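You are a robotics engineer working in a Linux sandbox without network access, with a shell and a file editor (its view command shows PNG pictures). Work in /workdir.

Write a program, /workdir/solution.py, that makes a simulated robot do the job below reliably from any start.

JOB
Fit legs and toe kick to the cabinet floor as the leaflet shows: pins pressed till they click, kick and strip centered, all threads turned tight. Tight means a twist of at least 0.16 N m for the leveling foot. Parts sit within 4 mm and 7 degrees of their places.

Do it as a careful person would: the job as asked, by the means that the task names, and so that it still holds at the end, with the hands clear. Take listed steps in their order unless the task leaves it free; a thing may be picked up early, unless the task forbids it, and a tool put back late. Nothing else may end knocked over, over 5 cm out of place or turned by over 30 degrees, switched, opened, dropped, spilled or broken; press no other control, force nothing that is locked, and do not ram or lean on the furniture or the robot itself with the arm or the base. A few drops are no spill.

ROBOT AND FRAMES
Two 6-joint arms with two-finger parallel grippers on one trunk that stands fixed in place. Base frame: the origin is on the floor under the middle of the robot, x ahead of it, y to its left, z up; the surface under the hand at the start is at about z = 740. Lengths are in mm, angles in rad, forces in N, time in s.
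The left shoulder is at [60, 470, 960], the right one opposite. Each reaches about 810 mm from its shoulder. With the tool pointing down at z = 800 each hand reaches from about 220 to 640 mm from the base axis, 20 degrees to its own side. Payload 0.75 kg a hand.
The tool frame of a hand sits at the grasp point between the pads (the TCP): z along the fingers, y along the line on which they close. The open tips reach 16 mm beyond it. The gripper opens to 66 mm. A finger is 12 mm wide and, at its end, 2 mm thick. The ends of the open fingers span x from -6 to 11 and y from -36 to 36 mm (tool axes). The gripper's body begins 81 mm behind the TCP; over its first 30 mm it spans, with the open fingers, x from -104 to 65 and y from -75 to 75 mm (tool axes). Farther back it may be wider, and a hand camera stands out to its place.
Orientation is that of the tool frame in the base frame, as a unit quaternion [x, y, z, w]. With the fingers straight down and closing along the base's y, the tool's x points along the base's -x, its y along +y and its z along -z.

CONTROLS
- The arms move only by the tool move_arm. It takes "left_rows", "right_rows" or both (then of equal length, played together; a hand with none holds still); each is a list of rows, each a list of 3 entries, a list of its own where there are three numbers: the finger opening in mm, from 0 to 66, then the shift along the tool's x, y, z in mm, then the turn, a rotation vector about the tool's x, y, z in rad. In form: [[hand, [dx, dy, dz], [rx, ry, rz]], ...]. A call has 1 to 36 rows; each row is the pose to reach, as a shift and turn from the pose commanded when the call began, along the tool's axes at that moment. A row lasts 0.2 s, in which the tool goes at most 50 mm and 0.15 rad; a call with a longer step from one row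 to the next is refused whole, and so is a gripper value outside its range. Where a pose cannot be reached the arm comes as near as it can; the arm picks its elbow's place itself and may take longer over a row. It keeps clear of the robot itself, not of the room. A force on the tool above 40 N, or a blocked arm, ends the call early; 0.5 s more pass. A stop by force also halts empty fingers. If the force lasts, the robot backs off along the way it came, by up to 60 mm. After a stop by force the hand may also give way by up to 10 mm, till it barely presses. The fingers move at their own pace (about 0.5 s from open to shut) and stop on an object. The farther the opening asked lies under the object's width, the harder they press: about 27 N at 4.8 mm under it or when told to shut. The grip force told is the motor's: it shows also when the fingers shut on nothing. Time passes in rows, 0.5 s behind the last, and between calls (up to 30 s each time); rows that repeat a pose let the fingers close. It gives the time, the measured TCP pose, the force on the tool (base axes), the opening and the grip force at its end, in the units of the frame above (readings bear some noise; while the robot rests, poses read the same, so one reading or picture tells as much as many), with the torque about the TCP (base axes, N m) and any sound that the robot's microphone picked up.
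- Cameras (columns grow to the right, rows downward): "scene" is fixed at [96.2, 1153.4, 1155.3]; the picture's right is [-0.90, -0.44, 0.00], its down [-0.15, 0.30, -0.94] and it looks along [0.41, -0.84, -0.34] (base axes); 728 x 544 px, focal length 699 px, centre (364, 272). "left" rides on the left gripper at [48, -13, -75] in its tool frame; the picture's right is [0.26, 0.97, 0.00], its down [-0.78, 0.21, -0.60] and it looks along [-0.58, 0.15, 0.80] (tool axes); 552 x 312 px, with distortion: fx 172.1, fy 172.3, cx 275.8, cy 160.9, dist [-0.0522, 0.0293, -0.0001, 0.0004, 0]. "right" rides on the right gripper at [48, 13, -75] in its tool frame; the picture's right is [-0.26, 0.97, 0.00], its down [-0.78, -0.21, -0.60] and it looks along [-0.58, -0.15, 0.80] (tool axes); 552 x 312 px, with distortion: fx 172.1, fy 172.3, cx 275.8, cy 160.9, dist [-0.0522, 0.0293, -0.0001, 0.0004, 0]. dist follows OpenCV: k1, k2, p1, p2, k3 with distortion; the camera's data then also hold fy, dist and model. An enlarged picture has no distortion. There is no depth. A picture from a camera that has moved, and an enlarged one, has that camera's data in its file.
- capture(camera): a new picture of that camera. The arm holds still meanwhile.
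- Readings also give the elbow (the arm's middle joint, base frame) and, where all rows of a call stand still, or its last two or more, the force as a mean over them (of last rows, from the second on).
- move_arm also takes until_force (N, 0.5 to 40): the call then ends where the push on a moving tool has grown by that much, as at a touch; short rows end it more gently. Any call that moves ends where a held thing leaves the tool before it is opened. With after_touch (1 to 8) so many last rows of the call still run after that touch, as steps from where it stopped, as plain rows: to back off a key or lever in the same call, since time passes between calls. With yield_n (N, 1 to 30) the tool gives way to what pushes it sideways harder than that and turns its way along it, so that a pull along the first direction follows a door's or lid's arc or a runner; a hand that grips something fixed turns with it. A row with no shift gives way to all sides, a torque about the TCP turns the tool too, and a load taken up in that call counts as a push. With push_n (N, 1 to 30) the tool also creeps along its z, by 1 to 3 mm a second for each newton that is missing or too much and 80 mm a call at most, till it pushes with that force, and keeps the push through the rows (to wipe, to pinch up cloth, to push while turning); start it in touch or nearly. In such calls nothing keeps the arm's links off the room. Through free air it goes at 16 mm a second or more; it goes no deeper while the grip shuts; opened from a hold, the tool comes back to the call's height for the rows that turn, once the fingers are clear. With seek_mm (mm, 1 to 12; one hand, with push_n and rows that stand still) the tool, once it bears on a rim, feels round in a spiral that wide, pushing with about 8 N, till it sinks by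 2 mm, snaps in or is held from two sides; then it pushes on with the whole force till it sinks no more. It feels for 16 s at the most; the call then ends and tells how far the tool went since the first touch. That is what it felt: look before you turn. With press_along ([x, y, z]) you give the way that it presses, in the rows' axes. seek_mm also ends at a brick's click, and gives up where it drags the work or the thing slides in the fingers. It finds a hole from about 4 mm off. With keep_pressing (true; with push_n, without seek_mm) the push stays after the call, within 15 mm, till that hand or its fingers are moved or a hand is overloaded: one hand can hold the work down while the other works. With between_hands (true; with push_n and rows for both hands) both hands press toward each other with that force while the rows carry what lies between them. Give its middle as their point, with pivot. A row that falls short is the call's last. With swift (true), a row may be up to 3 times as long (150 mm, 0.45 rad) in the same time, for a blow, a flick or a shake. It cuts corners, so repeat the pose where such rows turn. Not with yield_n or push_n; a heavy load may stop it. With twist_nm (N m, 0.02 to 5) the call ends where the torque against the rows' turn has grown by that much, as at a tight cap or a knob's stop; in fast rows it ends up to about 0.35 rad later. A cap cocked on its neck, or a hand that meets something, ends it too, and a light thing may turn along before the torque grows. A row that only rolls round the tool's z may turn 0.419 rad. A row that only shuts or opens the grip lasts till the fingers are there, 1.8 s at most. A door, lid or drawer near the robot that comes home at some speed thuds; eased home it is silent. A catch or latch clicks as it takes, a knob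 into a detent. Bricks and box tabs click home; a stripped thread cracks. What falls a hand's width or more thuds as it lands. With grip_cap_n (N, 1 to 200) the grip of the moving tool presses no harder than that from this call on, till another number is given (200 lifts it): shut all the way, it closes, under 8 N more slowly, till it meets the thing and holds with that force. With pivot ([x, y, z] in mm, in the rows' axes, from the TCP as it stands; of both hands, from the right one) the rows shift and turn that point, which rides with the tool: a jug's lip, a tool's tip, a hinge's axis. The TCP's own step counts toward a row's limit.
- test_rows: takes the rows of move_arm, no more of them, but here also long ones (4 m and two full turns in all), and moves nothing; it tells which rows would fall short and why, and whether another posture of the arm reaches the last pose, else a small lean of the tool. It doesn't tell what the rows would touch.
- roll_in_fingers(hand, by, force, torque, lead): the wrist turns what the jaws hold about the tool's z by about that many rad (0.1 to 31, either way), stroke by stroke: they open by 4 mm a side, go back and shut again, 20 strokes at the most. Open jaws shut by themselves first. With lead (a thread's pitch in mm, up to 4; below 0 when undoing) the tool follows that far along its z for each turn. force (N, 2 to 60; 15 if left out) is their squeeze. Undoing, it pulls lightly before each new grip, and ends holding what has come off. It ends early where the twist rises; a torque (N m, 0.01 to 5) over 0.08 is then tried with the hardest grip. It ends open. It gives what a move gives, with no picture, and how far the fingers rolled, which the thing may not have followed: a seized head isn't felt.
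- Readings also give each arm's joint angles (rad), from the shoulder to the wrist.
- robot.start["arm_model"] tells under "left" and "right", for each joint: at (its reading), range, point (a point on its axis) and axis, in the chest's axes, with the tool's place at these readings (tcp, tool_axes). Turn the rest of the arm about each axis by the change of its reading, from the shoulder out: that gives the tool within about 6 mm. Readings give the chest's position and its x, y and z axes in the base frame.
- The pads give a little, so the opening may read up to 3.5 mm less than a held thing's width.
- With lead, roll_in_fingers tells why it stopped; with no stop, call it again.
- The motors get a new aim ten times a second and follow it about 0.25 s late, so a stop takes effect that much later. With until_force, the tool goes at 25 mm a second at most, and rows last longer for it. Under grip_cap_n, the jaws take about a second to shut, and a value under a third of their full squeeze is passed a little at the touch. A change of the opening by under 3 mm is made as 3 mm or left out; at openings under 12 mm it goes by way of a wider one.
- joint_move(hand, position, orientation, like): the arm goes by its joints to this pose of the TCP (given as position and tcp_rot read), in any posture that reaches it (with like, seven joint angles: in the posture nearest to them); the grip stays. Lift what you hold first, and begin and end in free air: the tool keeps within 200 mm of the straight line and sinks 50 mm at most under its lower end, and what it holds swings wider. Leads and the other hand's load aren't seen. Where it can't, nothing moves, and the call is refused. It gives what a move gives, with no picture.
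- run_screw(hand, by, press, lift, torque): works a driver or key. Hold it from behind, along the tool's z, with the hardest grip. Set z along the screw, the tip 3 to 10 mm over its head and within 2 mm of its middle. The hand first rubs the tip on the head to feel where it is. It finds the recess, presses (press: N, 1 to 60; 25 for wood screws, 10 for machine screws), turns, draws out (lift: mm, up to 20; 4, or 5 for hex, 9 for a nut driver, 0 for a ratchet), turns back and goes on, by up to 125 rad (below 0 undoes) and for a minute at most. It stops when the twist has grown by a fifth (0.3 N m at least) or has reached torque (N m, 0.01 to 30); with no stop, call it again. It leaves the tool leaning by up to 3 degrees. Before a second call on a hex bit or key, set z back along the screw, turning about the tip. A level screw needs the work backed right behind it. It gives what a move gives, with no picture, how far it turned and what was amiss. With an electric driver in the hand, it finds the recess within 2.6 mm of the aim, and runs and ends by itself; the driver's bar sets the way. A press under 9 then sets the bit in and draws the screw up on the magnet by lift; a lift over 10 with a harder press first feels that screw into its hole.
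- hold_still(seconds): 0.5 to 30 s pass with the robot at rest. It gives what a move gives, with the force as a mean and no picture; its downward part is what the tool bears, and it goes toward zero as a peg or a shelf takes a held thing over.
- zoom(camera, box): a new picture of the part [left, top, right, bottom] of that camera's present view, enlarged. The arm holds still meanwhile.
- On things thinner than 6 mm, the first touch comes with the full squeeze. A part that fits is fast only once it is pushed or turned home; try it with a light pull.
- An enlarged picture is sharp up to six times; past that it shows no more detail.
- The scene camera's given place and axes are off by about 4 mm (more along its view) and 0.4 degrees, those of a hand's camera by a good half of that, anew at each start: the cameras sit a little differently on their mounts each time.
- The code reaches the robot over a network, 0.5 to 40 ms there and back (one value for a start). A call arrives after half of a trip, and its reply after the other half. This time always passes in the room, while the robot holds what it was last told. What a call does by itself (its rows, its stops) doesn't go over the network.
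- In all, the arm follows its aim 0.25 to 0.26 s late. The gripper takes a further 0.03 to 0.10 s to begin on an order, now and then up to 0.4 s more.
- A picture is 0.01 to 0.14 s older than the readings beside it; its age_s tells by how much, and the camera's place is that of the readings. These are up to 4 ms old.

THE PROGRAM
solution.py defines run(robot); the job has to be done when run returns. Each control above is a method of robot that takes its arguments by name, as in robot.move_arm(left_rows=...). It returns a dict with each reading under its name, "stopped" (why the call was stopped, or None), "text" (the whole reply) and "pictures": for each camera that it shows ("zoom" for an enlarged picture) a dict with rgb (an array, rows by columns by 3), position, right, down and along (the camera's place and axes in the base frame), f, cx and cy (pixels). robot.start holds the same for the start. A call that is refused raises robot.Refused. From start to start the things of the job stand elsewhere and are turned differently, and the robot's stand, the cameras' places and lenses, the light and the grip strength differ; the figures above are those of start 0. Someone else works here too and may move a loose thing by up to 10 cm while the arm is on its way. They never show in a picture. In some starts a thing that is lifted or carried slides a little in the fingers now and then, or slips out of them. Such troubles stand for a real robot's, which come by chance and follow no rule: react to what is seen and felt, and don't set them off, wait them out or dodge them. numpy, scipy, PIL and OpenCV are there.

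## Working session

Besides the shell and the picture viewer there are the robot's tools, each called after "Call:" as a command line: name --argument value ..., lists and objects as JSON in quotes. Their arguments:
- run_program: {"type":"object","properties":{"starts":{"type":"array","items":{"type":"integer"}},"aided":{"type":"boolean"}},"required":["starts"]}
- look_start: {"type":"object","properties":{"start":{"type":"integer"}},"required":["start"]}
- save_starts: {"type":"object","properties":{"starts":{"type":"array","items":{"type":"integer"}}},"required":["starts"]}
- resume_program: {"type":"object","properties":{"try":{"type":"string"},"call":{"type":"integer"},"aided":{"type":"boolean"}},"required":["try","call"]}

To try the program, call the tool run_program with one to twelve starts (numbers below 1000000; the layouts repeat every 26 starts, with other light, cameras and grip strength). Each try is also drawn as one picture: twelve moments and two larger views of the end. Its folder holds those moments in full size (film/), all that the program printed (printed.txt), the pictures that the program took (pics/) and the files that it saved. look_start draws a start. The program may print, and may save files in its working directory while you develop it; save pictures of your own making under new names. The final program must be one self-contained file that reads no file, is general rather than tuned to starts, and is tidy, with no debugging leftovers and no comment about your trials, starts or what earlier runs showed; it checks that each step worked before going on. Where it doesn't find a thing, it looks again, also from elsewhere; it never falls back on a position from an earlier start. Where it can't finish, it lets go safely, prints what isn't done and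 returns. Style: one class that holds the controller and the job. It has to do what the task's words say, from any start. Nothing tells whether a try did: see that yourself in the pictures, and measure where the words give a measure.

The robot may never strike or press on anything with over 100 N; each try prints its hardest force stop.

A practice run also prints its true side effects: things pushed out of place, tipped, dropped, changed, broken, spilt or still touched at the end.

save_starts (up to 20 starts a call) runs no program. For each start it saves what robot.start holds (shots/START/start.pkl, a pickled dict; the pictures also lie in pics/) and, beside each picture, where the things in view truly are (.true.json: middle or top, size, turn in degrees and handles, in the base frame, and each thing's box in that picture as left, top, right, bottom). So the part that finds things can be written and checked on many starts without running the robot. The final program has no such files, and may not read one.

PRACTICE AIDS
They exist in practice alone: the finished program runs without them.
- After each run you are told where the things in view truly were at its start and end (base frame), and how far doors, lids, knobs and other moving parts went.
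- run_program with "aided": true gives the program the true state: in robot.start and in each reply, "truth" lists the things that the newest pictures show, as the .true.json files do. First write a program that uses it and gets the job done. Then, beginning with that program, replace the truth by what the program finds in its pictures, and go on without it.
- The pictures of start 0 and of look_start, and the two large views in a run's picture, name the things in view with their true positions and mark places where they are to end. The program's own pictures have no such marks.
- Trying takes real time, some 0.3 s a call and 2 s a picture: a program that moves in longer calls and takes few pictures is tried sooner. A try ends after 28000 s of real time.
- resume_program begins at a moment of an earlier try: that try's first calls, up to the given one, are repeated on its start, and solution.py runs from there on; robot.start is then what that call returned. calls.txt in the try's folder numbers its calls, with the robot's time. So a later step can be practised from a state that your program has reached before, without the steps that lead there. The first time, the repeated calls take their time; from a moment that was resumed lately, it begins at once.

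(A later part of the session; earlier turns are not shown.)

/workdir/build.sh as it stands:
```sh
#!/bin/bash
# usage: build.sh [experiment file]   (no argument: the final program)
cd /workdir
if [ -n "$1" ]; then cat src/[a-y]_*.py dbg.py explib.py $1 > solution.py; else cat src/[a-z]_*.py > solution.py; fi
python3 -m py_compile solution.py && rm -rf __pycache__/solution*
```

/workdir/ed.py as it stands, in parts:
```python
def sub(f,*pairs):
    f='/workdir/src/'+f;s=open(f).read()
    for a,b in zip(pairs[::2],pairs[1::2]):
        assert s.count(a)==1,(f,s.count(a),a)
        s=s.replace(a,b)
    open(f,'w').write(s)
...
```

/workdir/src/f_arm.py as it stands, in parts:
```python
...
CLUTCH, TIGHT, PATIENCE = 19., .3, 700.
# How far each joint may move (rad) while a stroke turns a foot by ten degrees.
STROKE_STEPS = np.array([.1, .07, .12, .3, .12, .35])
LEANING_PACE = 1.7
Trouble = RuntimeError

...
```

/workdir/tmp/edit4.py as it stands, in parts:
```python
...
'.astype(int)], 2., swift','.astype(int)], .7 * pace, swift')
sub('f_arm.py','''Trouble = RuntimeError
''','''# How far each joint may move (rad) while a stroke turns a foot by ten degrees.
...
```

```bash
cd /workdir && cat src/j_place.py && cat src/k_screw.py
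```

```text
    # ------------------------------------------------------------ placing

    def carried(self, hand):
        """Where the held part is."""
        return self.tool(hand) @ self.arms[hand].held.T

    def lookout(self, hand, target, above, focus):
        """A tool pose near above from which the target shows well around focus, past the held part."""
        arm, s = self.arms[hand], SHAPES[target.kind]
        points, others, best = self.bulk(hand), self.nearby(focus, [target]), (-1, None)
        need = 12 if arm.held.thing.kind in BARS else 6
        for up, out, count in ((0, 0, 1), (5, 25, 6), (10, 50, 8), (45, 50, 8), (60, 50, 8)):
            for angle in np.arange(count) * 2 * PI / count:
                T = moved(above, [out * np.cos(angle), out * np.sin(angle), up])
                if self.joints_for(hand, moved(T, EZ * 15)) is None or any(
                        self.clearance(apply(T, points) + EZ * z) < need for z in (0, 15, 30, 45)):
                    continue
                view = Record(T=T @ arm.mount, f=arm.lens.f * 3, centre=arm.lens.centre * 3, size=arm.lens.size * 3,
                              screens=[(fingers(int(arm.width), 1.5), T), (SHAPES[arm.held.thing.kind], T @ arm.held.T)])
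                P, _, weight = visible_edges(view, s, target.T, others)
                worth = weight @ np.exp(-(np.linalg.norm(P - focus, axis=1) / 45) ** 2) * (1 - out / 250 - up / 200)
                best = max(best, (worth, T), key=lambda pair: pair[0])
        return above if best[1] is None else best[1]

    def sight_target(self, hand, target, focus):
        """Measure the held part and the thing that it goes to in one picture; None where that isn't seen."""
        held = self.arms[hand].held
        radius = 150 if held.thing.kind in BARS else 50
        own = apply(self.carried(hand), part_points(held.thing.kind))
        own = own[np.linalg.norm(own - self.tool(hand)[:3, 3], axis=1) < 110]
        theirs = apply(target.T, part_points(target.kind))
        view = self.look(hand, np.vstack([own, focus, theirs[np.linalg.norm(theirs - focus, axis=1) < radius]]), 6)
        self.sight_held(hand, view)
        screens = [(SHAPES[held.thing.kind], self.carried(hand)), *self.nearby(focus, [target])]
        lean = 1. if target.kind in ('leg', 'clip', 'kick') else .25
        prior = spread([2.5, 2.5, .7], [lean, lean, 1.2], lever=focus - target.T[:3, 3])
        found = max((fit(SHAPES[target.kind], target.T, prior, [view], screens, view.f / k) for k in (45, 110)),
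                    key=lambda found: found.score)
        return found.T if found.score > .45 else None

    def aim(self, hand, target, place, above, focus):
        """Find the target from near above, a pose of the held part; all are given in the panel's frame.

        Returns where the panel is, going by the target, whose own place on it is place.
        """
        for _ in range(3):
            spot = apply(self.panel.T, focus)
            self.hover(hand, self.lookout(hand, target, self.panel.T @ above @ inv(self.arms[hand].held.T), spot))
            T = self.sight_target(hand, target, spot)
            if T is not None:
                return T @ inv(place)
            self.follow_panel(hand)
        raise Trouble('the %s was not seen where it should be' % target.kind)

    def sight_across(self, hand, target, T, nose):
        """Correct how the held part lies to the target, which is at T, by the fixed camera's side view."""
        arm = self.arms[hand]
        held, now = arm.held, self.carried(hand)
        own, theirs, point = SHAPES[held.thing.kind], SHAPES[target.kind], apply(now, nose)
        points = np.vstack([apply(now, part_points(held.thing.kind)), apply(T, part_points(target.kind))])
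        view = self.look_across(points[np.linalg.norm(points - point, axis=1) < 110], 12)
        others = screens_of(t for t in self.things if t is not target and t is not held.thing)
        found = fit(theirs, T, spread(3, .2, lever=point - T[:3, 3]), [view], others + [(own, now)], 12)
        if found.score < .55 or found.seen < 40:
            return
        view.T = T @ inv(found.T) @ view.T
        ray = aligning(EZ, point - apply(self.tool(hand), arm.mount[:3, 3]))
        prior = spread([.6, .6, 1.6], .35, ray, point - now[:3, 3])
        found = fit(own, now, prior, [view], others + [(theirs, T)], 7)
        if found.score > .55 and norm(apply(found.T, nose) - point) < 3.3:
            held.T = inv(self.tool(hand)) @ found.T

    def peck(self, hand, seat, entry, nose, aside, enough):
        """Try once to dip the held part's nose deep enough into its opening, which it meets entry above its seat."""
        back = inv(self.arms[hand].held.T)
        touch, dip = (moved(seat, aside + seat[:3, 2] * (entry - depth)) @ back for depth in (2, 6))
        self.lower(hand, touch, 17, .3)
        miss = apply(touch @ inv(back), nose) - apply(self.carried(hand), nose)
        self.slide_to(hand, dip, .2, start=touch)
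        height = (apply(self.carried(hand), nose) - apply(seat, nose)) @ seat[:3, 2]
        if height < entry - enough:
            return True
        self.rise(hand, 8, .3)
        self.learn(hand, inverse(hand, moved(touch, miss * [1, 1, 0])) - inverse(hand, touch), .5)
        return False

    def enter(self, hand, target, place, way):
        """Bring the held part into its opening and down to place, in the panel's frame; returns that seat."""
        held, nose, entry = self.arms[hand].held, EZ * way.nose, way.entry
        level = THREAD_TRAVEL * (held.thing.kind == 'foot')
        base = inv(self.panel.T) @ target.T
        for attempt in range(4):
            panel = self.aim(hand, target, base, moved(place, EZ * (entry + 20)), apply(place, nose + EZ * entry))
            seat = panel @ place
            self.travel(hand, moved(seat, EZ * (entry + 20)) @ inv(held.T))
            self.settle(hand, moved(seat, EZ * (entry + 5)) @ inv(held.T), apply(held.T, nose), .9, 2.5, 2)
            if attempt % 2 == 0:
                self.sight_across(hand, target, panel @ base, nose)
            for k in range(4):
                aside = turn(EZ * (attempt + k * 2 * PI / 3)) @ EX * (.6 * (attempt + 1) if k else 0)
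                if self.peck(hand, seat, entry, nose, aside, way.dip - .25 * attempt):
                    started = entry < 20 or self.sink(hand, seat, entry - 13, 2) < 4
                    if started and level + self.sink(hand, seat, level, way.force) < way.slack:
                        return seat
                    self.rise(hand, entry + 5 - (inv(seat) @ self.carried(hand))[2, 3], .3)
        raise Trouble('the %s did not go in' % held.thing.kind)

    def hook(self, hand, target, place, way):
        """Hook the held bar into what takes it and press it down to place, in the panel's frame; returns that seat."""
        held, entry = self.arms[hand].held, way.entry
        kind, base = held.thing.kind, inv(self.panel.T) @ target.T
        for attempt in range(4):
            seat = self.aim(hand, target, base, moved(place, EZ * (entry + 25)), place[:3, 3]) @ place
            wide = (1, 1.5, .6, 1.2)[attempt]

            def tool_at(lean, aside, height):
                return seat @ hooked(kind, lean, aside, height) @ inv(held.T)

            def height():
                return apply(inv(seat) @ self.carried(hand), BARS[kind].edge)[2]

            if kind == 'kick':
                self.travel(hand, moved(tool_at(1, wide, entry + 30), 12 * seat[:3, 1]))
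            self.hover(hand, tool_at(1, wide, entry + 20))
            self.settle(hand, tool_at(1, wide, entry + 7), apply(held.T, BARS[kind].edge), 1., 2.5, 2)
            down = self.load(hand, -3 * EZ, seat[:3, 3] + entry * EZ)
            self.slide_to(hand, tool_at(1, wide, entry - 3), .15, down)
            touch = height()
            across = self.load(hand, -2 * np.sign(BARS[kind].aside) * seat[:3, 1], seat[:3, 3] + entry * EZ)
            if (self.trace(hand, [tool_at(1, aside, entry - 3) for aside in (wide, 0, -.5)], .08, down + across)
                    and self.trace(hand, [tool_at(k / 4, -.5, entry - 8 + 1.25 * k) for k in range(4, -1, -1)], .2, down + across)
                    and touch - height() > 3.5):
                self.shift(hand, seat, max(height() - 3, 3))
                self.sink(hand, seat, 0, way.force)
                if touch - height() > entry - 7:
                    return seat
            self.rise(hand, entry + 15 - height(), .3)
        raise Trouble('the %s did not go in' % kind)

    def sink(self, hand, seat, level, force):
        """Take the held part down to a level above its seat and press on it; returns how far it stays above that."""
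        held, up = self.arms[hand].held, seat[:3, 2]
        now = self.carried(hand)
        self.slide_to(hand, moved(now, up * (level - (now - seat)[:3, 3] @ up)) @ inv(held.T), .25,
                      self.load(hand, -force * up, apply(self.tool(hand), held.hold.pinch)))
        return (self.carried(hand) - seat)[:3, 3] @ up - level

    def relax(self, hand):
        """Stop pressing, without moving."""
        arm = self.arms[hand]
        self.follow(hand, [arm.q + self.lead(hand, arm.q)], .4)

    def release(self, hand, slack=10.):
        arm = self.arms[hand]
        self.relax(hand)
        thing = arm.held.thing
        thing.T = self.carried(hand)
        self.set_fingers(hand, max(arm.width, arm.held.hold.width) + slack)
        arm.held, tool = None, self.tool(hand)
        if abs(tool[2, 1]) > .6:
            self.slide_to(hand, tool @ frame(-35 * EZ))
        top = apply(thing.T, part_points(thing.kind))[:, 2].max()
        self.rise(hand, max(30, top + 14 - apply(self.tool(hand), FINGER_TIP)[2]))

    def touch_down(self, hand):
        """Go straight down till the hand or its load meets something."""
        self.send(hand, [moved(self.arms[hand].command, -EZ * 10 * k) for k in range(1, 30)], until_force=10)

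    def put_down(self, hand, goal):
        """Set the held part down on a free place; by touch where it wasn't seen how it lies in the fingers."""
        held = self.arms[hand].held
        if held.thing.kind == 'kick' and held.score:
            self.travel(hand, moved(goal, EZ * 50) @ inv(held.T))
            self.measure_held(hand)
        self.hover(hand, moved(goal, EZ * 14) @ inv(held.T))
        if held.score:
            self.slide_to(hand, goal @ inv(held.T), .2, self.load(hand, -4 * EZ, goal[:3, 3]))
        else:
            self.touch_down(hand)
        self.release(hand, 14)
        held.thing.T = moved(goal, (held.thing.T - goal)[:3, 3] * [1, 1, 0])

    def lay_aside(self, hand):
        """Set the held part down on a free place that is easy to get to, or else on what lies under it."""
        arm, thing, now = self.arms[hand], self.arms[hand].held.thing, self.carried(hand)
        rests = [T for group in self.rests(thing, now) for T in group]
        rests += [arm.held.source] * bool(arm.held.source[2, 2] < .9)
        poses = np.array([twin for T in rests for twin in (twins(thing.kind, T) if thing.kind == 'pin' else [T])])
        tools = poses @ inv(arm.held.T)
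        cost = self.hardness(hand, tools) + np.linalg.norm(tools - self.tool(hand), axis=(1, 2)) / 150 + 20 * abs(tools[:, 2, 1])
        for k in np.argsort(cost)[:60]:
            if cost[k] + self.crowding(moved(tools[k], EZ * 4), arm.width + 14, [thing]) < np.inf:
                if self.route(hand, moved(tools[k], EZ * 29)):
                    return self.put_down(hand, poses[k])
        self.touch_down(hand)
        self.release(hand)

    # ------------------------------------------------------------ checking and finishing

    def confirm(self, hand, thing, seat):
        """Check by sight that a part stands at its seat, looking from the side if need be."""
        for yaw, limit in ((None, 3.5), (-1., 3.5), (0., 5.)):
            if yaw is not None:
                self.overlook(hand, apply(seat, SHAPES[thing.kind].middle), 210, yaw * SIDE[hand])
            found = self.sight(hand, thing, seat)
            if found.score > .5 and min(norm(gap(found.T, T)[:3]) for T in (seat, thing.T)) < limit:
                return
        raise Trouble('the %s is not at its place' % thing.kind)

    def push(self, hand, tool, point, forces):
        """Press down at a tool pose, harder and harder, till the pin at a point clicks; tells whether it bore the hand."""
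        clicks = self.clicks
        for force in forces:
            path = [self.arms[hand].q, self.joints_for(hand, tool, .1)]
            whole = self.glide(hand, path, .2, self.load(hand, -force * EZ, point))
            borne = self.tool(hand)[2, 3] > tool[2, 3] - 8
            if not (whole and borne) or self.clicks > clicks:
                break
        return borne

    def press(self, pin, seat):
        """Press on a pin's head with the shut fingers till it is home; tells whether the pin was in its hole."""
        top, clicks = apply(seat, 14 * EZ), self.clicks
        hand, tool = self.easiest([frame(top, pointing(yaw, roll=roll)) @ frame(-FINGER_TIP)
                                   for yaw in np.arange(12) * PI / 6 for roll in (0, .2, .4)], 0, [pin])
        self.free_view(hand)
        for attempt in range(3):
            self.hover(hand, moved(tool, EZ * 30))
            found = self.sight(hand, pin, moved(seat, 4 * EZ), seat)
            off, seen = apply(found.T, 14 * EZ) - top, found.score > .5
            self.settle(hand, moved(tool, off * [seen, seen, 0] + EZ * 11), tries=2)
            borne = self.push(hand, moved(tool, off * [seen, seen, 0]), top, (13, 19, 25, 31)[attempt:])
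            self.rise(hand, 30)
            if self.clicks > clicks or (attempt and borne and seen and norm(off) < 3):
                return True
            if not (borne or seen):
                self.forget(pin)
                return False
        raise Trouble('a pin did not click')

    def sight_bar(self, bar):
        """Measure where a seated bar lies on the panel; tells whether it was seen there."""
        s, place, seen = SHAPES[bar.kind], inv(self.panel.T) @ bar.T, False
        others = screens_of(t for t in self.fitted.values() if t is not bar)
        leans = [frame([0, y, 0], turn(-EX * a * DEG)) for y, a in (((0, 0), (1, 3), (2, 6), (0, -3)) if bar.kind == 'kick'
                                                                    else ((0, 0), (3, 1), (6, 2), (-3, -1)))]
        for end, yaw in ((-1, 0.), (1, 0.), (-1, -.6), (1, -.6)):
            aim = apply(self.panel.T, [165 * end, 70, 80])
            hand = 'left' if aim[1] > 0 else 'right'
            self.free_view(hand)
            view = self.overlook(hand, aim, 260, yaw * SIDE[hand])
            if view is None:
                continue
            panel = fit(SHAPES['panel'], self.panel.T, spread([4, 4, 1], .4), [view],
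                        others + [(s, bar.T @ lean) for lean in leans], 8)
            prior = spread([.3, 1.5, 1], [2.5, .15, .3], panel.T[:3, :3])
            found = max((fit(s, panel.T @ place @ lean, prior, [view], others, 4) for lean in leans), key=lambda f: f.score)
            if min(panel.score, found.score) > .5:
                length, seen = end_of(view, bar.kind, found.T, end), True
                if length:
                    bar.T = self.panel.T @ inv(panel.T) @ found.T @ frame([end * (length - s.high[0]), 0, 0])
                    break
        return seen

    def centre(self, bar):
        """Bring a seated bar to the middle, and the strip also over its place; tells whether it was in its seat."""
        seat = self.panel.T @ FITS[bar.kind].seats[0]
        for attempt in range(6):
            if not self.sight_bar(bar):
                return False
            along, out, up, lean, _, _ = gap(inv(seat) @ bar.T, frame())
            aligned = abs(out) < 2.7 + .2 * attempt and up < 2.5 and abs(lean) < 5 * DEG
            if abs(along) < 1.3 + .3 * attempt and (bar.kind == 'kick' or aligned or attempt > 4):
                return True
            move = self.plan(bar, twins(bar.kind, seat), 20, False)
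            if move is None:
                break
            hand, hold, arm = move.hand, move.hold, self.arms[move.hand]
            tool = move.source @ move.stance
            self.park(OTHER[hand])
            arm.opening = hold.width + 18
            self.hover(hand, moved(tool, EZ * 45))
            self.settle(hand, tool, hold.pinch, 1., 1.5, 3)
            arm.held = Record(thing=bar, hold=hold, T=inv(self.tool(hand)) @ bar.T, score=0., source=bar.T)
            self.set_fingers(hand, 0, grip_cap_n=200)
            self.shift(hand, seat, 3)
            level = self.sink(hand, seat, 0, 3)
            if bar.kind == 'strip':
                self.rock(hand, seat @ frame(EZ * (level + 1.5)), 7 + attempt / 2)
            self.release(hand)
            bar.T = seat
        raise Trouble('the %s could not be centred' % bar.kind)

    def rock(self, hand, seat, degrees):
        """Tip the kick inward by the held strip and ease it back.

        That levers the legs' ends outward in their sockets' play, so that the kick's weight no longer makes them lean.
        """
        back, pivot = inv(self.arms[hand].held.T), frame([0, -25, -71])
        poses = [seat @ pivot @ frame(R=turn(EX * a * DEG)) @ inv(pivot) @ back for a in np.linspace(0, degrees, 5)]
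        self.trace(hand, [self.tool(hand), *poses[1:]], .1, self.load(hand, -1.5 * seat[:3, 1], seat[:3, 3]))
        self.trace(hand, poses[::-1], .05)

    def shift(self, hand, seat, level):
        """Bring the held bar to the middle of its seat, at a level above it."""
        goal = seat @ frame(EZ * level)
        for _ in range(3):
            short = self.slide_to(hand, goal @ inv(self.arms[hand].held.T), .15)
            if abs((goal - self.carried(hand))[:3, 3] @ seat[:3, 0]) < .6:
                break
            self.learn(hand, short, .7)

    # ------------------------------------------------------------ screwing

    def stroke_for(self, foot):
        """The hand and the tool poses, in the foot's frame, of the best clockwise stroke around a foot."""
        best = -np.inf, None, None
        for hold in holds('foot'):
            lean = angle_between(hold.T[2, :3], -EZ)
            if lean < .65 and hold.price < SPARE:
                tools = np.array([frame(R=turn(-EZ * a * DEG)) @ inv(hold.T) for a in range(0, 720, 10)])
                for hand in SIDE:
                    world = frame(foot.T[:3, 3]) @ tools
                    extra = self.hardness(hand, world, 25) - over(lean, 0, .5)
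                    smooth = (abs(np.diff(inverse(hand, world), axis=0)) < STROKE_STEPS).all(1)
                    spans = ''.join('x' if ok else ' ' for ok in (extra[1:] < 4) & (extra[:-1] < 4) & smooth)
                    span = max(spans.split() or [''], key=len)
                    worth = min(len(span), 16) - 8 * lean
                    if len(span) > 3 and worth > best[0]:
                        best = worth, hand, tools[spans.index(span):][:len(span) + 1]
        if best[1] is None:
            raise Trouble('no hand can turn the foot')
        return best[1:]

    def twist(self, hand):
        """The torque with which the hand turns clockwise about the vertical."""
        axis = self.tool(hand)[:3, 2]
        return self.arms[hand].torque @ axis / axis[2]

    def straddle(self, hand, foot, stance):
        """Bring the open fingers around a foot; tells whether it was seen on its leg."""
        self.arms[hand].opening = 62.
        self.hover(hand, frame(foot.T[:3, 3] + 35 * EZ) @ stance)
        found = self.sight(hand, foot, foot.T)
        if credible('foot', found):
            foot.T[:2, 3] = found.T[:2, 3]
            self.settle(hand, frame(foot.T[:3, 3]) @ stance)
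        return credible('foot', found)

    def clutch(self, hand):
        """Take the foot with a grip that slips before the thread can suffer."""
        self.set_fingers(hand, 0, grip_cap_n=CLUTCH)
        if not 39 < self.arms[hand].width < 49:
            raise Trouble('the fingers missed the foot')

    def spin(self, hand, foot, stroke, start, floor):
        """Turn a foot stroke by stroke till it resists; the open hand begins and ends at the pose numbered start."""
        at, turns, free = start, 0., True
        pace = 3. if stroke[0, 2, 2] < -.99 else LEANING_PACE
        while free and turns < 3.5:
            poses = frame(foot.T[:3, 3]) @ stroke
            if at and not self.trace(hand, poses[at::-1], 1.1 * pace, swift=True):
                raise Trouble('the %s hand met something' % hand)
            self.clutch(hand)
            for part in np.array_split(np.arange(1, len(poses)), np.ceil((len(poses) - 1) / 14)):
                free = self.trace(hand, poses[part[0] - 1:part[-1] + 1], pace, swift=True, twist_nm=TIGHT)
                free &= self.twist(hand) < .6 * TIGHT
                turns += len(part) / 36
                foot.T[2, 3] = max(foot.T[2, 3] - .85 * THREAD_PITCH * len(part) / 36, floor)
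                if not free:
                    break
            self.set_fingers(hand, 62)
            at = int(np.argmin([norm(gap(T, self.tool(hand))[3:]) for T in poses]))
        if at != start:
            self.trace(hand, poses[np.linspace(at, start, abs(at - start) + 1).round().astype(int)], .7 * pace, swift=True)

    def wring(self, hand, foot):
        """Turn a foot on by a few degrees at a time; tells whether it resists as a tight one does."""
        self.clutch(hand)
        start = moved(self.tool(hand), -foot.T[:3, 3])
        for degrees in (3, 7, 11, 15, 20, 25, 30, 35, 40):
            self.slide_to(hand, frame(foot.T[:3, 3], turn(-EZ * degrees * DEG)) @ start)
            twist = self.twist(hand)
            if twist > 1.4 * TIGHT:
                break
        self.set_fingers(hand, 62)
        return twist > TIGHT

    def tighten(self, foot, seat):
        """Screw a foot down and make sure that it is tight; tells whether the foot was on its leg."""
        hand, stroke = self.stroke_for(foot)
        stroke, start = frame(-EZ) @ stroke @ frame(5 * EZ), max(len(stroke) // 2 - 2, 0)
        self.park(OTHER[hand])
        for _ in range(4):
            if not self.straddle(hand, foot, stroke[start]):
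                return False
            self.spin(hand, foot, stroke, start, seat[2, 3])
            self.rise(hand, 35)
            if not self.straddle(hand, foot, stroke[start]):
                return False
            tight = self.wring(hand, foot)
            self.rise(hand, 35)
            if tight:
                return True
        raise Trouble('a foot did not get tight')
```

```bash
cd /workdir && PYTHONPATH=. python3 - <<'E'
from ed import sub
sub('f_arm.py', '''# How far each joint may move (rad) while a stroke turns a foot by ten degrees.
STROKE_STEPS = np.array([.1, .07, .12, .3, .12, .35])
LEANING_PACE = 1.7
''', '''# How far each joint may move (rad) while a stroke turns a foot by ten degrees, and the slower pace of a leaning hand's stroke.
STROKE_STEPS, LEANING_PACE = np.array([.1, .07, .12, .3, .12, .35]), 1.7
''')
E
python3 lint.py | grep -v "field unused"; ./build.sh && wc -l solution.py && cp solution.py tmp/final_15a.py && grep -n -i -E "dbg|debug|truth|open\(|pickle|start [0-9]|run 0" solution.py; head -20 solution.py
```

```text
longest line 130
2388 solution.py
"""Fit sockets, pins, legs, clips, feet, toe kick and sealing strip to a cabinet floor panel with two arms.

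Things are found by laying the edges of their models on those of the pictures. The arms' readings are calibrated
on the panel, and each held part is measured in one picture with the opening that it goes into.
Lengths are in mm, poses are 4 x 4 matrices.
"""
from functools import lru_cache
from itertools import product
from types import SimpleNamespace as Record

import cv2
import numpy as np
from scipy.optimize import least_squares
from scipy.spatial import ConvexHull
from scipy.spatial.transform import Rotation

PI = np.pi
DEG = PI / 180
EX, EY, EZ = np.eye(3)
```

Call:
run_program --starts '[52,54,56,58,60,62,64,65,75,96]'

```text
start 52: the program ran to its end; ended at 1417 s after 935 calls; force stops 0; side effects: none; picture: runs/051_start52/film.png
truly, at the start (base frame, mm): cabinet floor panel middle [410.0, 203.0, 749.0], turned -94.0 degrees; leg socket middle [308.0, 474.0, 757.0], turned 5.0 degrees; square leg middle [484.0, -93.0, 791.0], turned -161.0 degrees; leg socket middle [422.0, 544.0, 757.0], turned 14.0 degrees; square leg middle [633.0, -152.0, 791.0], turned 103.0 degrees; leg socket middle [519.0, 468.0, 757.0], turned 13.0 degrees; square leg middle [474.0, -192.0, 791.0], turned -84.0 degrees; leg socket middle [629.0, 665.0, 757.0], turned 98.0 degrees; square leg middle [590.0, -90.0, 791.0], turned -6.0 degrees; toe kick clip middle [723.0, 585.0, 754.0], turned -84.0 degrees; toe kick clip middle [583.0, 562.0, 754.0], turned -179.0 degrees; toe kick middle [649.0, 125.0, 786.0], turned -84.0 degrees; sealing strip middle [577.0, 203.0, 748.0], turned -90.0 degrees; locking pin middle [521.0, 545.0, 748.0], turned -152.0 degrees; leveling foot middle [552.0, -169.0, 752.0], turned -69.0 degrees; locking pin middle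 [679.0, 464.0, 748.0], turned -170.0 degrees
truly, at the end (base frame, mm): cabinet floor panel middle [410.0, 203.0, 749.0], turned -94.0 degrees; leg socket middle [336.0, 341.0, 766.0], turned -96.0 degrees; square leg middle [453.0, 49.0, 813.0], turned 176.0 degrees; leg socket middle [475.0, 330.0, 766.0], turned -94.0 degrees; square leg middle [337.0, 359.0, 813.0], turned -7.0 degrees; leg socket middle [455.0, 66.0, 766.0], turned 86.0 degrees; square leg middle [476.0, 348.0, 813.0], turned 86.0 degrees; leg socket middle [316.0, 77.0, 766.0], turned 84.0 degrees; square leg middle [314.0, 59.0, 813.0], turned -7.0 degrees; toe kick clip middle [467.0, 48.0, 798.0], turned -94.0 degrees; toe kick clip middle [490.0, 346.0, 798.0], turned -94.0 degrees; toe kick middle [501.0, 195.0, 826.0], turned -94.0 degrees; sealing strip middle [503.0, 194.0, 862.0], turned -94.0 degrees; locking pin middle [457.0, 93.0, 762.0], turned 111.0 degrees; leveling foot middle [454.0, 49.0, 864.0], turned -42.0 degrees; locking pin middle [334.0, 315.0, 762.0], turned -141.0 degrees
Trouble with leg 1: the leg has slid in the fingers.
A foot is not where it was; looking for it.
All parts are fitted.

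start 54: the program ran to its end; ended at 1625 s after 1016 calls; force stops 0; side effects: none; picture: runs/051_start54/film.png
truly, at the start (base frame, mm): cabinet floor panel middle [415.0, 100.0, 749.0], turned -90.0 degrees; leg socket middle [368.0, 367.0, 757.0], turned 3.0 degrees; square leg middle [489.0, -175.0, 791.0], turned -22.0 degrees; leg socket middle [554.0, 592.0, 757.0], turned -174.0 degrees; square leg middle [317.0, -272.0, 791.0], turned -134.0 degrees; leg socket middle [480.0, 373.0, 757.0], turned 60.0 degrees; square leg middle [561.0, -158.0, 791.0], turned 25.0 degrees; leg socket middle [716.0, 232.0, 757.0], turned -91.0 degrees; square leg middle [499.0, -240.0, 791.0], turned -93.0 degrees; toe kick clip middle [565.0, 382.0, 754.0], turned -90.0 degrees; toe kick clip middle [664.0, 411.0, 754.0], turned 110.0 degrees; toe kick middle [631.0, 123.0, 786.0], turned -89.0 degrees; sealing strip middle [578.0, 85.0, 748.0], turned -91.0 degrees; locking pin middle [290.0, 362.0, 748.0], turned 155.0 degrees; leveling foot middle [571.0, -229.0, 752.0], turned -113.0 degrees; locking pin middle [566.0, 466.0, 748.0], turned 42.0 degrees
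truly, at the end (base frame, mm): cabinet floor panel middle [417.0, 98.0, 749.0], turned -90.0 degrees; leg socket middle [332.0, 231.0, 766.0], turned -91.0 degrees; square leg middle [471.0, 248.0, 813.0], turned 0.0 degrees; leg socket middle [471.0, -35.0, 766.0], turned 90.0 degrees; square leg middle [332.0, 249.0, 813.0], turned -92.0 degrees; leg socket middle [471.0, 230.0, 766.0], turned -90.0 degrees; square leg middle [471.0, -52.0, 813.0], turned 0.0 degrees; leg socket middle [332.0, -34.0, 766.0], turned 88.0 degrees; square leg middle [332.0, -52.0, 813.0], turned 178.0 degrees; toe kick clip middle [485.0, 249.0, 798.0], turned -90.0 degrees; toe kick clip middle [484.0, -52.0, 798.0], turned -90.0 degrees; toe kick middle [507.0, 98.0, 826.0], turned -90.0 degrees; sealing strip middle [509.0, 98.0, 862.0], turned -90.0 degrees; locking pin middle [332.0, 204.0, 762.0], turned -69.0 degrees; leveling foot middle [332.0, 249.0, 864.0], turned -28.0 degrees; locking pin middle [472.0, 204.0, 762.0], turned -106.0 degrees
Trouble with foot 4: the foot does not lie in the fingers as it should.
All parts are fitted.

start 56: the program ran to its end; ended at 1463 s after 939 calls; force stops 0; side effects: none; picture: runs/051_start56/film.png
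truly, at the start (base frame, mm): cabinet floor panel middle [403.0, 222.0, 749.0], turned -91.0 degrees; leg socket middle [343.0, 455.0, 757.0], turned 0.0 degrees; square leg middle [519.0, -29.0, 791.0], turned 89.0 degrees; leg socket middle [477.0, 678.0, 757.0], turned -175.0 degrees; square leg middle [293.0, -148.0, 791.0], turned -33.0 degrees; leg socket middle [460.0, 513.0, 757.0], turned -98.0 degrees; square leg middle [463.0, -111.0, 791.0], turned 107.0 degrees; leg socket middle [559.0, 467.0, 757.0], turned -1.0 degrees; square leg middle [287.0, -250.0, 791.0], turned -126.0 degrees; toe kick clip middle [700.0, 370.0, 754.0], turned -16.0 degrees; toe kick clip middle [619.0, 574.0, 754.0], turned 174.0 degrees; toe kick middle [630.0, 223.0, 786.0], turned -94.0 degrees; sealing strip middle [572.0, 230.0, 748.0], turned -92.0 degrees; locking pin middle [665.0, 480.0, 748.0], turned 142.0 degrees; leveling foot middle [449.0, -286.0, 752.0], turned -171.0 degrees; locking pin middle [324.0, 684.0, 748.0], turned 180.0 degrees
truly, at the end (base frame, mm): cabinet floor panel middle [404.0, 220.0, 749.0], turned -91.0 degrees; leg socket middle [316.0, 90.0, 766.0], turned 87.0 degrees; square leg middle [316.0, 72.0, 813.0], turned 177.0 degrees; leg socket middle [456.0, 86.0, 766.0], turned 89.0 degrees; square leg middle [323.0, 372.0, 813.0], turned 176.0 degrees; leg socket middle [322.0, 355.0, 766.0], turned -93.0 degrees; square leg middle [455.0, 68.0, 813.0], turned -1.0 degrees; leg socket middle [462.0, 352.0, 766.0], turned -91.0 degrees; square leg middle [462.0, 369.0, 813.0], turned 89.0 degrees; toe kick clip middle [469.0, 68.0, 798.0], turned -91.0 degrees; toe kick clip middle [476.0, 369.0, 798.0], turned -91.0 degrees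; toe kick middle [495.0, 218.0, 826.0], turned -91.0 degrees; sealing strip middle [497.0, 218.0, 862.0], turned -91.0 degrees; leveling foot middle [323.0, 372.0, 864.0], turned 98.0 degrees; locking pin middle [457.0, 113.0, 762.0], turned 54.0 degrees; leveling foot middle [456.0, 68.0, 864.0], turned 137.0 degrees
Trouble with clip 2: the clip does not lie in the fingers as it should.
A foot is not where it was; looking for it.
All parts are fitted.

start 58: the program ran to its end; ended at 1387 s after 862 calls; force stops 0; side effects: none; picture: runs/051_start58/film.png
truly, at the start (base frame, mm): cabinet floor panel middle [413.0, 179.0, 749.0], turned -94.0 degrees; leg socket middle [317.0, 439.0, 757.0], turned -71.0 degrees; square leg middle [409.0, -201.0, 791.0], turned 141.0 degrees; leg socket middle [553.0, 707.0, 757.0], turned -21.0 degrees; square leg middle [293.0, -67.0, 791.0], turned 137.0 degrees; leg socket middle [419.0, 438.0, 757.0], turned -4.0 degrees; square leg middle [647.0, -84.0, 791.0], turned -72.0 degrees; leg socket middle [635.0, 547.0, 757.0], turned -95.0 degrees; square leg middle [593.0, -136.0, 791.0], turned 164.0 degrees; toe kick clip middle [460.0, 688.0, 754.0], turned -151.0 degrees; toe kick clip middle [550.0, 503.0, 754.0], turned 127.0 degrees; toe kick middle [643.0, 192.0, 786.0], turned -89.0 degrees; sealing strip middle [582.0, 256.0, 748.0], turned 89.0 degrees; locking pin middle [549.0, 572.0, 748.0], turned -37.0 degrees; leveling foot middle [682.0, -235.0, 752.0], turned -26.0 degrees; locking pin middle [602.0, 638.0, 748.0], turned -146.0 degrees
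truly, at the end (base frame, mm): cabinet floor panel middle [413.0, 178.0, 749.0], turned -94.0 degrees; leg socket middle [319.0, 52.0, 766.0], turned 85.0 degrees; square leg middle [456.0, 25.0, 813.0], turned -94.0 degrees; leg socket middle [476.0, 307.0, 766.0], turned -94.0 degrees; square leg middle [477.0, 324.0, 813.0], turned 86.0 degrees; leg socket middle [337.0, 316.0, 766.0], turned -95.0 degrees; square leg middle [318.0, 34.0, 813.0], turned -96.0 degrees; leg socket middle [458.0, 42.0, 766.0], turned 86.0 degrees; square leg middle [338.0, 334.0, 813.0], turned -6.0 degrees; toe kick clip middle [490.0, 323.0, 798.0], turned -94.0 degrees; toe kick clip middle [470.0, 24.0, 798.0], turned -94.0 degrees; toe kick middle [503.0, 172.0, 826.0], turned -94.0 degrees; sealing strip middle [504.0, 169.0, 862.0], turned 86.0 degrees; locking pin middle [335.0, 290.0, 762.0], turned -100.0 degrees; leveling foot middle [318.0, 34.0, 864.0], turned -49.0 degrees; leveling foot middle [457.0, 25.0, 864.0], turned 138.0 degrees
A foot is not where it was; looking for it.
All parts are fitted.

start 60: the program ran to its end; ended at 1440 s after 933 calls; force stops 0; side effects: none; picture: runs/051_start60/film.png
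truly, at the start (base frame, mm): cabinet floor panel middle [345.0, 148.0, 749.0], turned -89.0 degrees; leg socket middle [381.0, 500.0, 757.0], turned -177.0 degrees; square leg middle [704.0, -114.0, 791.0], turned -178.0 degrees; leg socket middle [284.0, 452.0, 757.0], turned -92.0 degrees; square leg middle [247.0, -95.0, 791.0], turned -75.0 degrees; leg socket middle [351.0, 414.0, 757.0], turned 98.0 degrees; square leg middle [262.0, -249.0, 791.0], turned -124.0 degrees; leg socket middle [672.0, 401.0, 757.0], turned -110.0 degrees; square leg middle [434.0, -190.0, 791.0], turned 90.0 degrees; toe kick clip middle [586.0, 440.0, 754.0], turned 175.0 degrees; toe kick clip middle [371.0, 698.0, 754.0], turned -75.0 degrees; toe kick middle [580.0, 141.0, 786.0], turned -87.0 degrees; sealing strip middle [513.0, 169.0, 748.0], turned -92.0 degrees; locking pin middle [296.0, 613.0, 748.0], turned 97.0 degrees; leveling foot middle [481.0, -123.0, 752.0], turned -145.0 degrees; locking pin middle [499.0, 641.0, 748.0], turned -133.0 degrees
truly, at the end (base frame, mm): cabinet floor panel middle [346.0, 147.0, 749.0], turned -89.0 degrees; leg socket middle [399.0, 280.0, 766.0], turned -89.0 degrees; square leg middle [263.0, -5.0, 813.0], turned -90.0 degrees; leg socket middle [259.0, 278.0, 766.0], turned -91.0 degrees; square leg middle [398.0, 297.0, 813.0], turned -89.0 degrees; leg socket middle [402.0, 15.0, 766.0], turned 91.0 degrees; square leg middle [260.0, 295.0, 813.0], turned -91.0 degrees; leg socket middle [263.0, 13.0, 766.0], turned 89.0 degrees; square leg middle [402.0, -2.0, 813.0], turned 91.0 degrees; toe kick clip middle [416.0, -2.0, 798.0], turned -89.0 degrees; toe kick clip middle [412.0, 297.0, 798.0], turned -89.0 degrees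; toe kick middle [436.0, 149.0, 826.0], turned -89.0 degrees; sealing strip middle [438.0, 146.0, 862.0], turned -89.0 degrees; locking pin middle [402.0, 41.0, 762.0], turned 44.0 degrees; leveling foot middle [402.0, -2.0, 864.0], turned -100.0 degrees; locking pin middle [260.0, 252.0, 762.0], turned -78.0 degrees
Trouble with leg 3: the leg has slid in the fingers.
Trouble with leg 3: the right hand was stopped on its way.
A leg is not where it was; looking for it.
Trouble with leg 3: the leg has slid in the fingers.
All parts are fitted.

start 62: the program ran to its end; ended at 1519 s after 973 calls; force stops 0; side effects: none; picture: runs/051_start62/film.png
truly, at the start (base frame, mm): cabinet floor panel middle [397.0, 163.0, 749.0], turned -90.0 degrees; leg socket middle [333.0, 425.0, 757.0], turned 168.0 degrees; square leg middle [510.0, -100.0, 791.0], turned 0.0 degrees; leg socket middle [309.0, 523.0, 757.0], turned 19.0 degrees; square leg middle [476.0, -230.0, 791.0], turned 113.0 degrees; leg socket middle [500.0, 422.0, 757.0], turned 24.0 degrees; square leg middle [377.0, -200.0, 791.0], turned -120.0 degrees; leg socket middle [450.0, 712.0, 757.0], turned 73.0 degrees; square leg middle [323.0, -273.0, 791.0], turned 68.0 degrees; toe kick clip middle [679.0, 446.0, 754.0], turned 156.0 degrees; toe kick clip middle [618.0, 634.0, 754.0], turned -146.0 degrees; toe kick middle [611.0, 174.0, 786.0], turned -97.0 degrees; sealing strip middle [685.0, 197.0, 748.0], turned 88.0 degrees; locking pin middle [435.0, 563.0, 748.0], turned -157.0 degrees; leveling foot middle [308.0, -84.0, 752.0], turned 158.0 degrees; locking pin middle [618.0, 466.0, 748.0], turned -122.0 degrees
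truly, at the end (base frame, mm): cabinet floor panel middle [400.0, 164.0, 749.0], turned -91.0 degrees; leg socket middle [313.0, 32.0, 766.0], turned 88.0 degrees; square leg middle [456.0, 313.0, 813.0], turned 89.0 degrees; leg socket middle [316.0, 298.0, 766.0], turned -92.0 degrees; square leg middle [313.0, 15.0, 813.0], turned 89.0 degrees; leg socket middle [452.0, 30.0, 766.0], turned 89.0 degrees; square leg middle [317.0, 315.0, 813.0], turned -4.0 degrees; leg socket middle [456.0, 295.0, 766.0], turned -91.0 degrees; square leg middle [452.0, 13.0, 813.0], turned 179.0 degrees; toe kick clip middle [466.0, 13.0, 798.0], turned -91.0 degrees; toe kick clip middle [470.0, 313.0, 798.0], turned -91.0 degrees; toe kick middle [490.0, 164.0, 826.0], turned -91.0 degrees; sealing strip middle [492.0, 162.0, 862.0], turned 89.0 degrees; locking pin middle [316.0, 271.0, 762.0], turned -101.0 degrees; leveling foot middle [317.0, 315.0, 864.0], turned 154.0 degrees; locking pin middle [456.0, 269.0, 761.0], turned -69.0 degrees
Trouble with strip 1: the strip did not go in.
All parts are fitted.

start 64: the program ran to its end; ended at 1415 s after 922 calls; force stops 0; side effects: none; picture: runs/051_start64/film.png
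truly, at the start (base frame, mm): cabinet floor panel middle [353.0, 53.0, 749.0], turned -93.0 degrees; leg socket middle [315.0, 294.0, 757.0], turned -8.0 degrees; square leg middle [507.0, -203.0, 791.0], turned -158.0 degrees; leg socket middle [339.0, 588.0, 757.0], turned 180.0 degrees; square leg middle [472.0, -319.0, 791.0], turned 87.0 degrees; leg socket middle [288.0, 389.0, 757.0], turned 134.0 degrees; square leg middle [663.0, -171.0, 791.0], turned -68.0 degrees; leg socket middle [436.0, 387.0, 757.0], turned 57.0 degrees; square leg middle [704.0, -270.0, 791.0], turned -94.0 degrees; toe kick clip middle [616.0, 320.0, 754.0], turned 131.0 degrees; toe kick clip middle [605.0, 430.0, 754.0], turned -144.0 degrees; toe kick middle [596.0, 46.0, 786.0], turned -93.0 degrees; sealing strip middle [519.0, 153.0, 748.0], turned -90.0 degrees; locking pin middle [390.0, 300.0, 748.0], turned -77.0 degrees; leveling foot middle [492.0, -437.0, 752.0], turned 147.0 degrees; locking pin middle [608.0, 534.0, 748.0], turned -178.0 degrees
truly, at the end (base frame, mm): cabinet floor panel middle [352.0, 53.0, 749.0], turned -92.0 degrees; leg socket middle [272.0, 188.0, 766.0], turned -94.0 degrees; square leg middle [412.0, 200.0, 813.0], turned 88.0 degrees; leg socket middle [401.0, -82.0, 766.0], turned 88.0 degrees; square leg middle [401.0, -99.0, 813.0], turned 88.0 degrees; leg socket middle [262.0, -76.0, 766.0], turned 86.0 degrees; square leg middle [273.0, 206.0, 813.0], turned 175.0 degrees; leg socket middle [412.0, 183.0, 766.0], turned -92.0 degrees; square leg middle [261.0, -94.0, 813.0], turned -94.0 degrees; toe kick clip middle [414.0, -99.0, 798.0], turned -92.0 degrees; toe kick clip middle [426.0, 200.0, 798.0], turned -92.0 degrees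; toe kick middle [442.0, 48.0, 826.0], turned -92.0 degrees; sealing strip middle [444.0, 47.0, 862.0], turned -92.0 degrees; locking pin middle [271.0, 162.0, 761.0], turned -79.0 degrees; leveling foot middle [273.0, 206.0, 864.0], turned 49.0 degrees; locking pin middle [411.0, 156.0, 761.0], turned -112.0 degrees
A foot is not where it was; looking for it.
All parts are fitted.

start 65: the program ran to its end; ended at 1624 s after 1019 calls; force stops 1, the hardest at 40 N; side effects: none; picture: runs/051_start65/film.png
truly, at the start (base frame, mm): cabinet floor panel middle [338.0, 35.0, 749.0], turned -90.0 degrees; leg socket middle [309.0, 310.0, 757.0], turned -41.0 degrees; square leg middle [347.0, -209.0, 791.0], turned -162.0 degrees; leg socket middle [424.0, 559.0, 757.0], turned 33.0 degrees; square leg middle [402.0, -193.0, 791.0], turned -69.0 degrees; leg socket middle [438.0, 283.0, 757.0], turned -1.0 degrees; square leg middle [430.0, -302.0, 791.0], turned -47.0 degrees; leg socket middle [595.0, 343.0, 757.0], turned 84.0 degrees; square leg middle [638.0, -139.0, 791.0], turned -100.0 degrees; toe kick clip middle [655.0, 89.0, 754.0], turned 180.0 degrees; toe kick clip middle [470.0, 393.0, 754.0], turned -176.0 degrees; toe kick middle [590.0, 43.0, 786.0], turned -90.0 degrees; sealing strip middle [503.0, 49.0, 748.0], turned -93.0 degrees; locking pin middle [254.0, 471.0, 748.0], turned 24.0 degrees; leveling foot middle [361.0, -387.0, 752.0], turned 84.0 degrees; locking pin middle [351.0, 590.0, 748.0], turned 67.0 degrees
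truly, at the end (base frame, mm): cabinet floor panel middle [338.0, 36.0, 749.0], turned -90.0 degrees; leg socket middle [253.0, -96.0, 766.0], turned 88.0 degrees; square leg middle [392.0, -114.0, 813.0], turned 180.0 degrees; leg socket middle [392.0, 169.0, 766.0], turned -90.0 degrees; square leg middle [253.0, 187.0, 813.0], turned 178.0 degrees; leg socket middle [392.0, -96.0, 766.0], turned 90.0 degrees; square leg middle [392.0, 186.0, 813.0], turned 180.0 degrees; leg socket middle [253.0, 169.0, 766.0], turned -92.0 degrees; square leg middle [252.0, -113.0, 813.0], turned -93.0 degrees; toe kick clip middle [405.0, -114.0, 798.0], turned -90.0 degrees; toe kick clip middle [406.0, 187.0, 798.0], turned -90.0 degrees; toe kick middle [428.0, 37.0, 826.0], turned -90.0 degrees; sealing strip middle [430.0, 33.0, 862.0], turned -90.0 degrees; locking pin middle [253.0, 143.0, 762.0], turned -72.0 degrees; leveling foot middle [252.0, -113.0, 864.0], turned 50.0 degrees; locking pin middle [393.0, 142.0, 761.0], turned -134.0 degrees
Trouble with socket 4: no free way for the left hand.
Trouble with clip 2: the clip does not lie in the fingers as it should.
A clip is not where it was; looking for it.
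All parts are fitted.

start 75: the program ran to its end; ended at 1442 s after 915 calls; force stops 0; side effects: none; picture: runs/051_start75/film.png
truly, at the start (base frame, mm): cabinet floor panel middle [404.0, 127.0, 749.0], turned -85.0 degrees; leg socket middle [374.0, 396.0, 757.0], turned 160.0 degrees; square leg middle [427.0, -126.0, 791.0], turned 36.0 degrees; leg socket middle [328.0, 649.0, 757.0], turned -42.0 degrees; square leg middle [303.0, -254.0, 791.0], turned -40.0 degrees; leg socket middle [666.0, 423.0, 757.0], turned -125.0 degrees; square leg middle [660.0, -136.0, 791.0], turned -144.0 degrees; leg socket middle [694.0, 574.0, 757.0], turned 116.0 degrees; square leg middle [470.0, -221.0, 791.0], turned -36.0 degrees; toe kick clip middle [528.0, 660.0, 754.0], turned 77.0 degrees; toe kick clip middle [515.0, 436.0, 754.0], turned -159.0 degrees; toe kick middle [674.0, 147.0, 786.0], turned -96.0 degrees; sealing strip middle [604.0, 104.0, 748.0], turned -89.0 degrees; locking pin middle [516.0, 363.0, 748.0], turned -136.0 degrees; leveling foot middle [659.0, -291.0, 752.0], turned 152.0 degrees; locking pin middle [306.0, 480.0, 748.0], turned 58.0 degrees
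truly, at the end (base frame, mm): cabinet floor panel middle [404.0, 127.0, 749.0], turned -85.0 degrees; leg socket middle [448.0, 264.0, 766.0], turned -85.0 degrees; square leg middle [446.0, 281.0, 813.0], turned 95.0 degrees; leg socket middle [308.0, 252.0, 766.0], turned -87.0 degrees; square leg middle [308.0, 270.0, 813.0], turned 3.0 degrees; leg socket middle [469.0, 0.0, 766.0], turned 95.0 degrees; square leg middle [331.0, -29.0, 813.0], turned -88.0 degrees; leg socket middle [330.0, -12.0, 766.0], turned 93.0 degrees; square leg middle [471.0, -17.0, 813.0], turned 5.0 degrees; toe kick clip middle [484.0, -16.0, 798.0], turned -85.0 degrees; toe kick clip middle [459.0, 282.0, 798.0], turned -85.0 degrees; toe kick middle [494.0, 134.0, 826.0], turned -85.0 degrees; sealing strip middle [496.0, 133.0, 862.0], turned -85.0 degrees; locking pin middle [450.0, 237.0, 761.0], turned -71.0 degrees; leveling foot middle [331.0, -29.0, 864.0], turned 122.0 degrees; locking pin middle [311.0, 226.0, 762.0], turned -74.0 degrees
Trouble with leg 2: the leg has slid in the fingers.
A foot is not where it was; looking for it.
All parts are fitted.

start 96: the program ran to its end; ended at 1609 s after 1040 calls; force stops 0; side effects: none; picture: runs/051_start96/film.png
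truly, at the start (base frame, mm): cabinet floor panel middle [415.0, 100.0, 749.0], turned -90.0 degrees; leg socket middle [307.0, 358.0, 757.0], turned 91.0 degrees; square leg middle [455.0, -171.0, 791.0], turned 165.0 degrees; leg socket middle [342.0, 452.0, 757.0], turned -5.0 degrees; square leg middle [537.0, -181.0, 791.0], turned 158.0 degrees; leg socket middle [565.0, 370.0, 757.0], turned 123.0 degrees; square leg middle [418.0, -412.0, 791.0], turned 78.0 degrees; leg socket middle [697.0, 246.0, 757.0], turned -89.0 degrees; square leg middle [664.0, -185.0, 791.0], turned 84.0 degrees; toe kick clip middle [341.0, 635.0, 754.0], turned 146.0 degrees; toe kick clip middle [508.0, 617.0, 754.0], turned 61.0 degrees; toe kick middle [643.0, 73.0, 786.0], turned -90.0 degrees; sealing strip middle [582.0, 118.0, 748.0], turned -90.0 degrees; locking pin middle [680.0, 448.0, 748.0], turned 6.0 degrees; leveling foot middle [582.0, -295.0, 752.0], turned -4.0 degrees; locking pin middle [638.0, 528.0, 748.0], turned 141.0 degrees
truly, at the end (base frame, mm): cabinet floor panel middle [416.0, 102.0, 749.0], turned -90.0 degrees; leg socket middle [330.0, 234.0, 766.0], turned -91.0 degrees; square leg middle [469.0, 252.0, 813.0], turned -180.0 degrees; leg socket middle [470.0, 234.0, 766.0], turned -90.0 degrees; square leg middle [471.0, -48.0, 813.0], turned -180.0 degrees; leg socket middle [471.0, -30.0, 766.0], turned 90.0 degrees; square leg middle [330.0, 252.0, 813.0], turned 179.0 degrees; leg socket middle [332.0, -31.0, 766.0], turned 89.0 degrees; square leg middle [331.0, -49.0, 813.0], turned 89.0 degrees; toe kick clip middle [485.0, -48.0, 798.0], turned -90.0 degrees; toe kick clip middle [483.0, 251.0, 798.0], turned -90.0 degrees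; toe kick middle [506.0, 103.0, 826.0], turned -90.0 degrees; sealing strip middle [507.0, 101.0, 862.0], turned -90.0 degrees; locking pin middle [472.0, -4.0, 762.0], turned 176.0 degrees; leveling foot middle [471.0, -48.0, 864.0], turned 44.0 degrees; locking pin middle [332.0, -5.0, 762.0], turned 27.0 degrees
A socket is not where it was; looking for it.
All parts are fitted.
```

```bash
cd /workdir && cmp solution.py tmp/final_15a.py && echo same && cat chk.py && ls runs/051_start52 && ls runs/051_start52/film && cat runs/051_start52/printed.txt | head -30
```

```text
same
# python3 chk.py  (rows: start, panel x y yaw, kick x y z, strip x y z)
import numpy as np,sys
for l in sys.stdin:
    s,px,py,yaw,*r=map(float,l.split());a=np.radians(yaw);X=np.array([np.cos(a),np.sin(a)]);Y=np.array([-X[1],X[0]]);o=[]
    for (x,y,z),z0 in ((r[:3],758+29.2+40),(r[3:],758+97.2+8)):
        d=np.array([x-px,y-py]);e=np.array([d@X,d@Y-89.85,z-z0]);o.append('%s |%.1f|'%(e.round(1),np.linalg.norm(e)))
    print(int(s),'kick',o[0],'strip',o[1])
calls.txt
film
film.png
pics
printed.txt
solution.py
00_0s.png
01_40s.png
02_94s.png
03_161s.png
04_233s.png
05_320s.png
06_502s.png
07_690s.png
08_849s.png
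09_992s.png
10_1220s.png
11_1417s.png
Trouble with leg 1: the leg has slid in the fingers.
A foot is not where it was; looking for it.
All parts are fitted.
```

```bash
cd /workdir && python3 chk.py <<'E'
52 410 203 -94 501 195 826 503 194 862
54 417 98 -90 507 98 826 509 98 862
56 404 220 -91 495 218 826 497 218 862
58 413 178 -94 503 172 826 504 169 862
60 346 147 -89 436 149 826 438 146 862
62 400 164 -91 490 164 826 492 162 862
64 352 53 -92 442 48 826 444 47 862
65 338 36 -90 428 37 826 430 33 862
75 404 127 -85 494 134 826 496 133 862
96 416 102 -90 506 103 826 507 101 862
E
```

```text
52 kick [ 1.6  1.5 -1.2] |2.5| strip [ 2.5  3.6 -1.2] |4.5|
54 kick [ 0.   0.2 -1.2] |1.2| strip [ 0.   2.2 -1.2] |2.5|
56 kick [ 0.4  1.2 -1.2] |1.7| strip [ 0.4  3.2 -1.2] |3.4|
58 kick [-0.3  0.3 -1.2] |1.3| strip [ 2.6  1.6 -1.2] |3.3|
60 kick [-0.4  0.2 -1.2] |1.3| strip [ 2.6  2.1 -1.2] |3.6|
62 kick [-1.6  0.1 -1.2] |2.0| strip [ 0.4  2.2 -1.2] |2.5|
64 kick [ 1.9  0.3 -1.2] |2.2| strip [ 2.8  2.3 -1.2] |3.8|
65 kick [-1.   0.2 -1.2] |1.6| strip [ 3.   2.2 -1.2] |3.9|
75 kick [ 0.9  0.4 -1.2] |1.5| strip [ 2.   2.3 -1.2] |3.3|
96 kick [-1.   0.2 -1.2] |1.6| strip [ 1.   1.2 -1.2] |1.9|
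```

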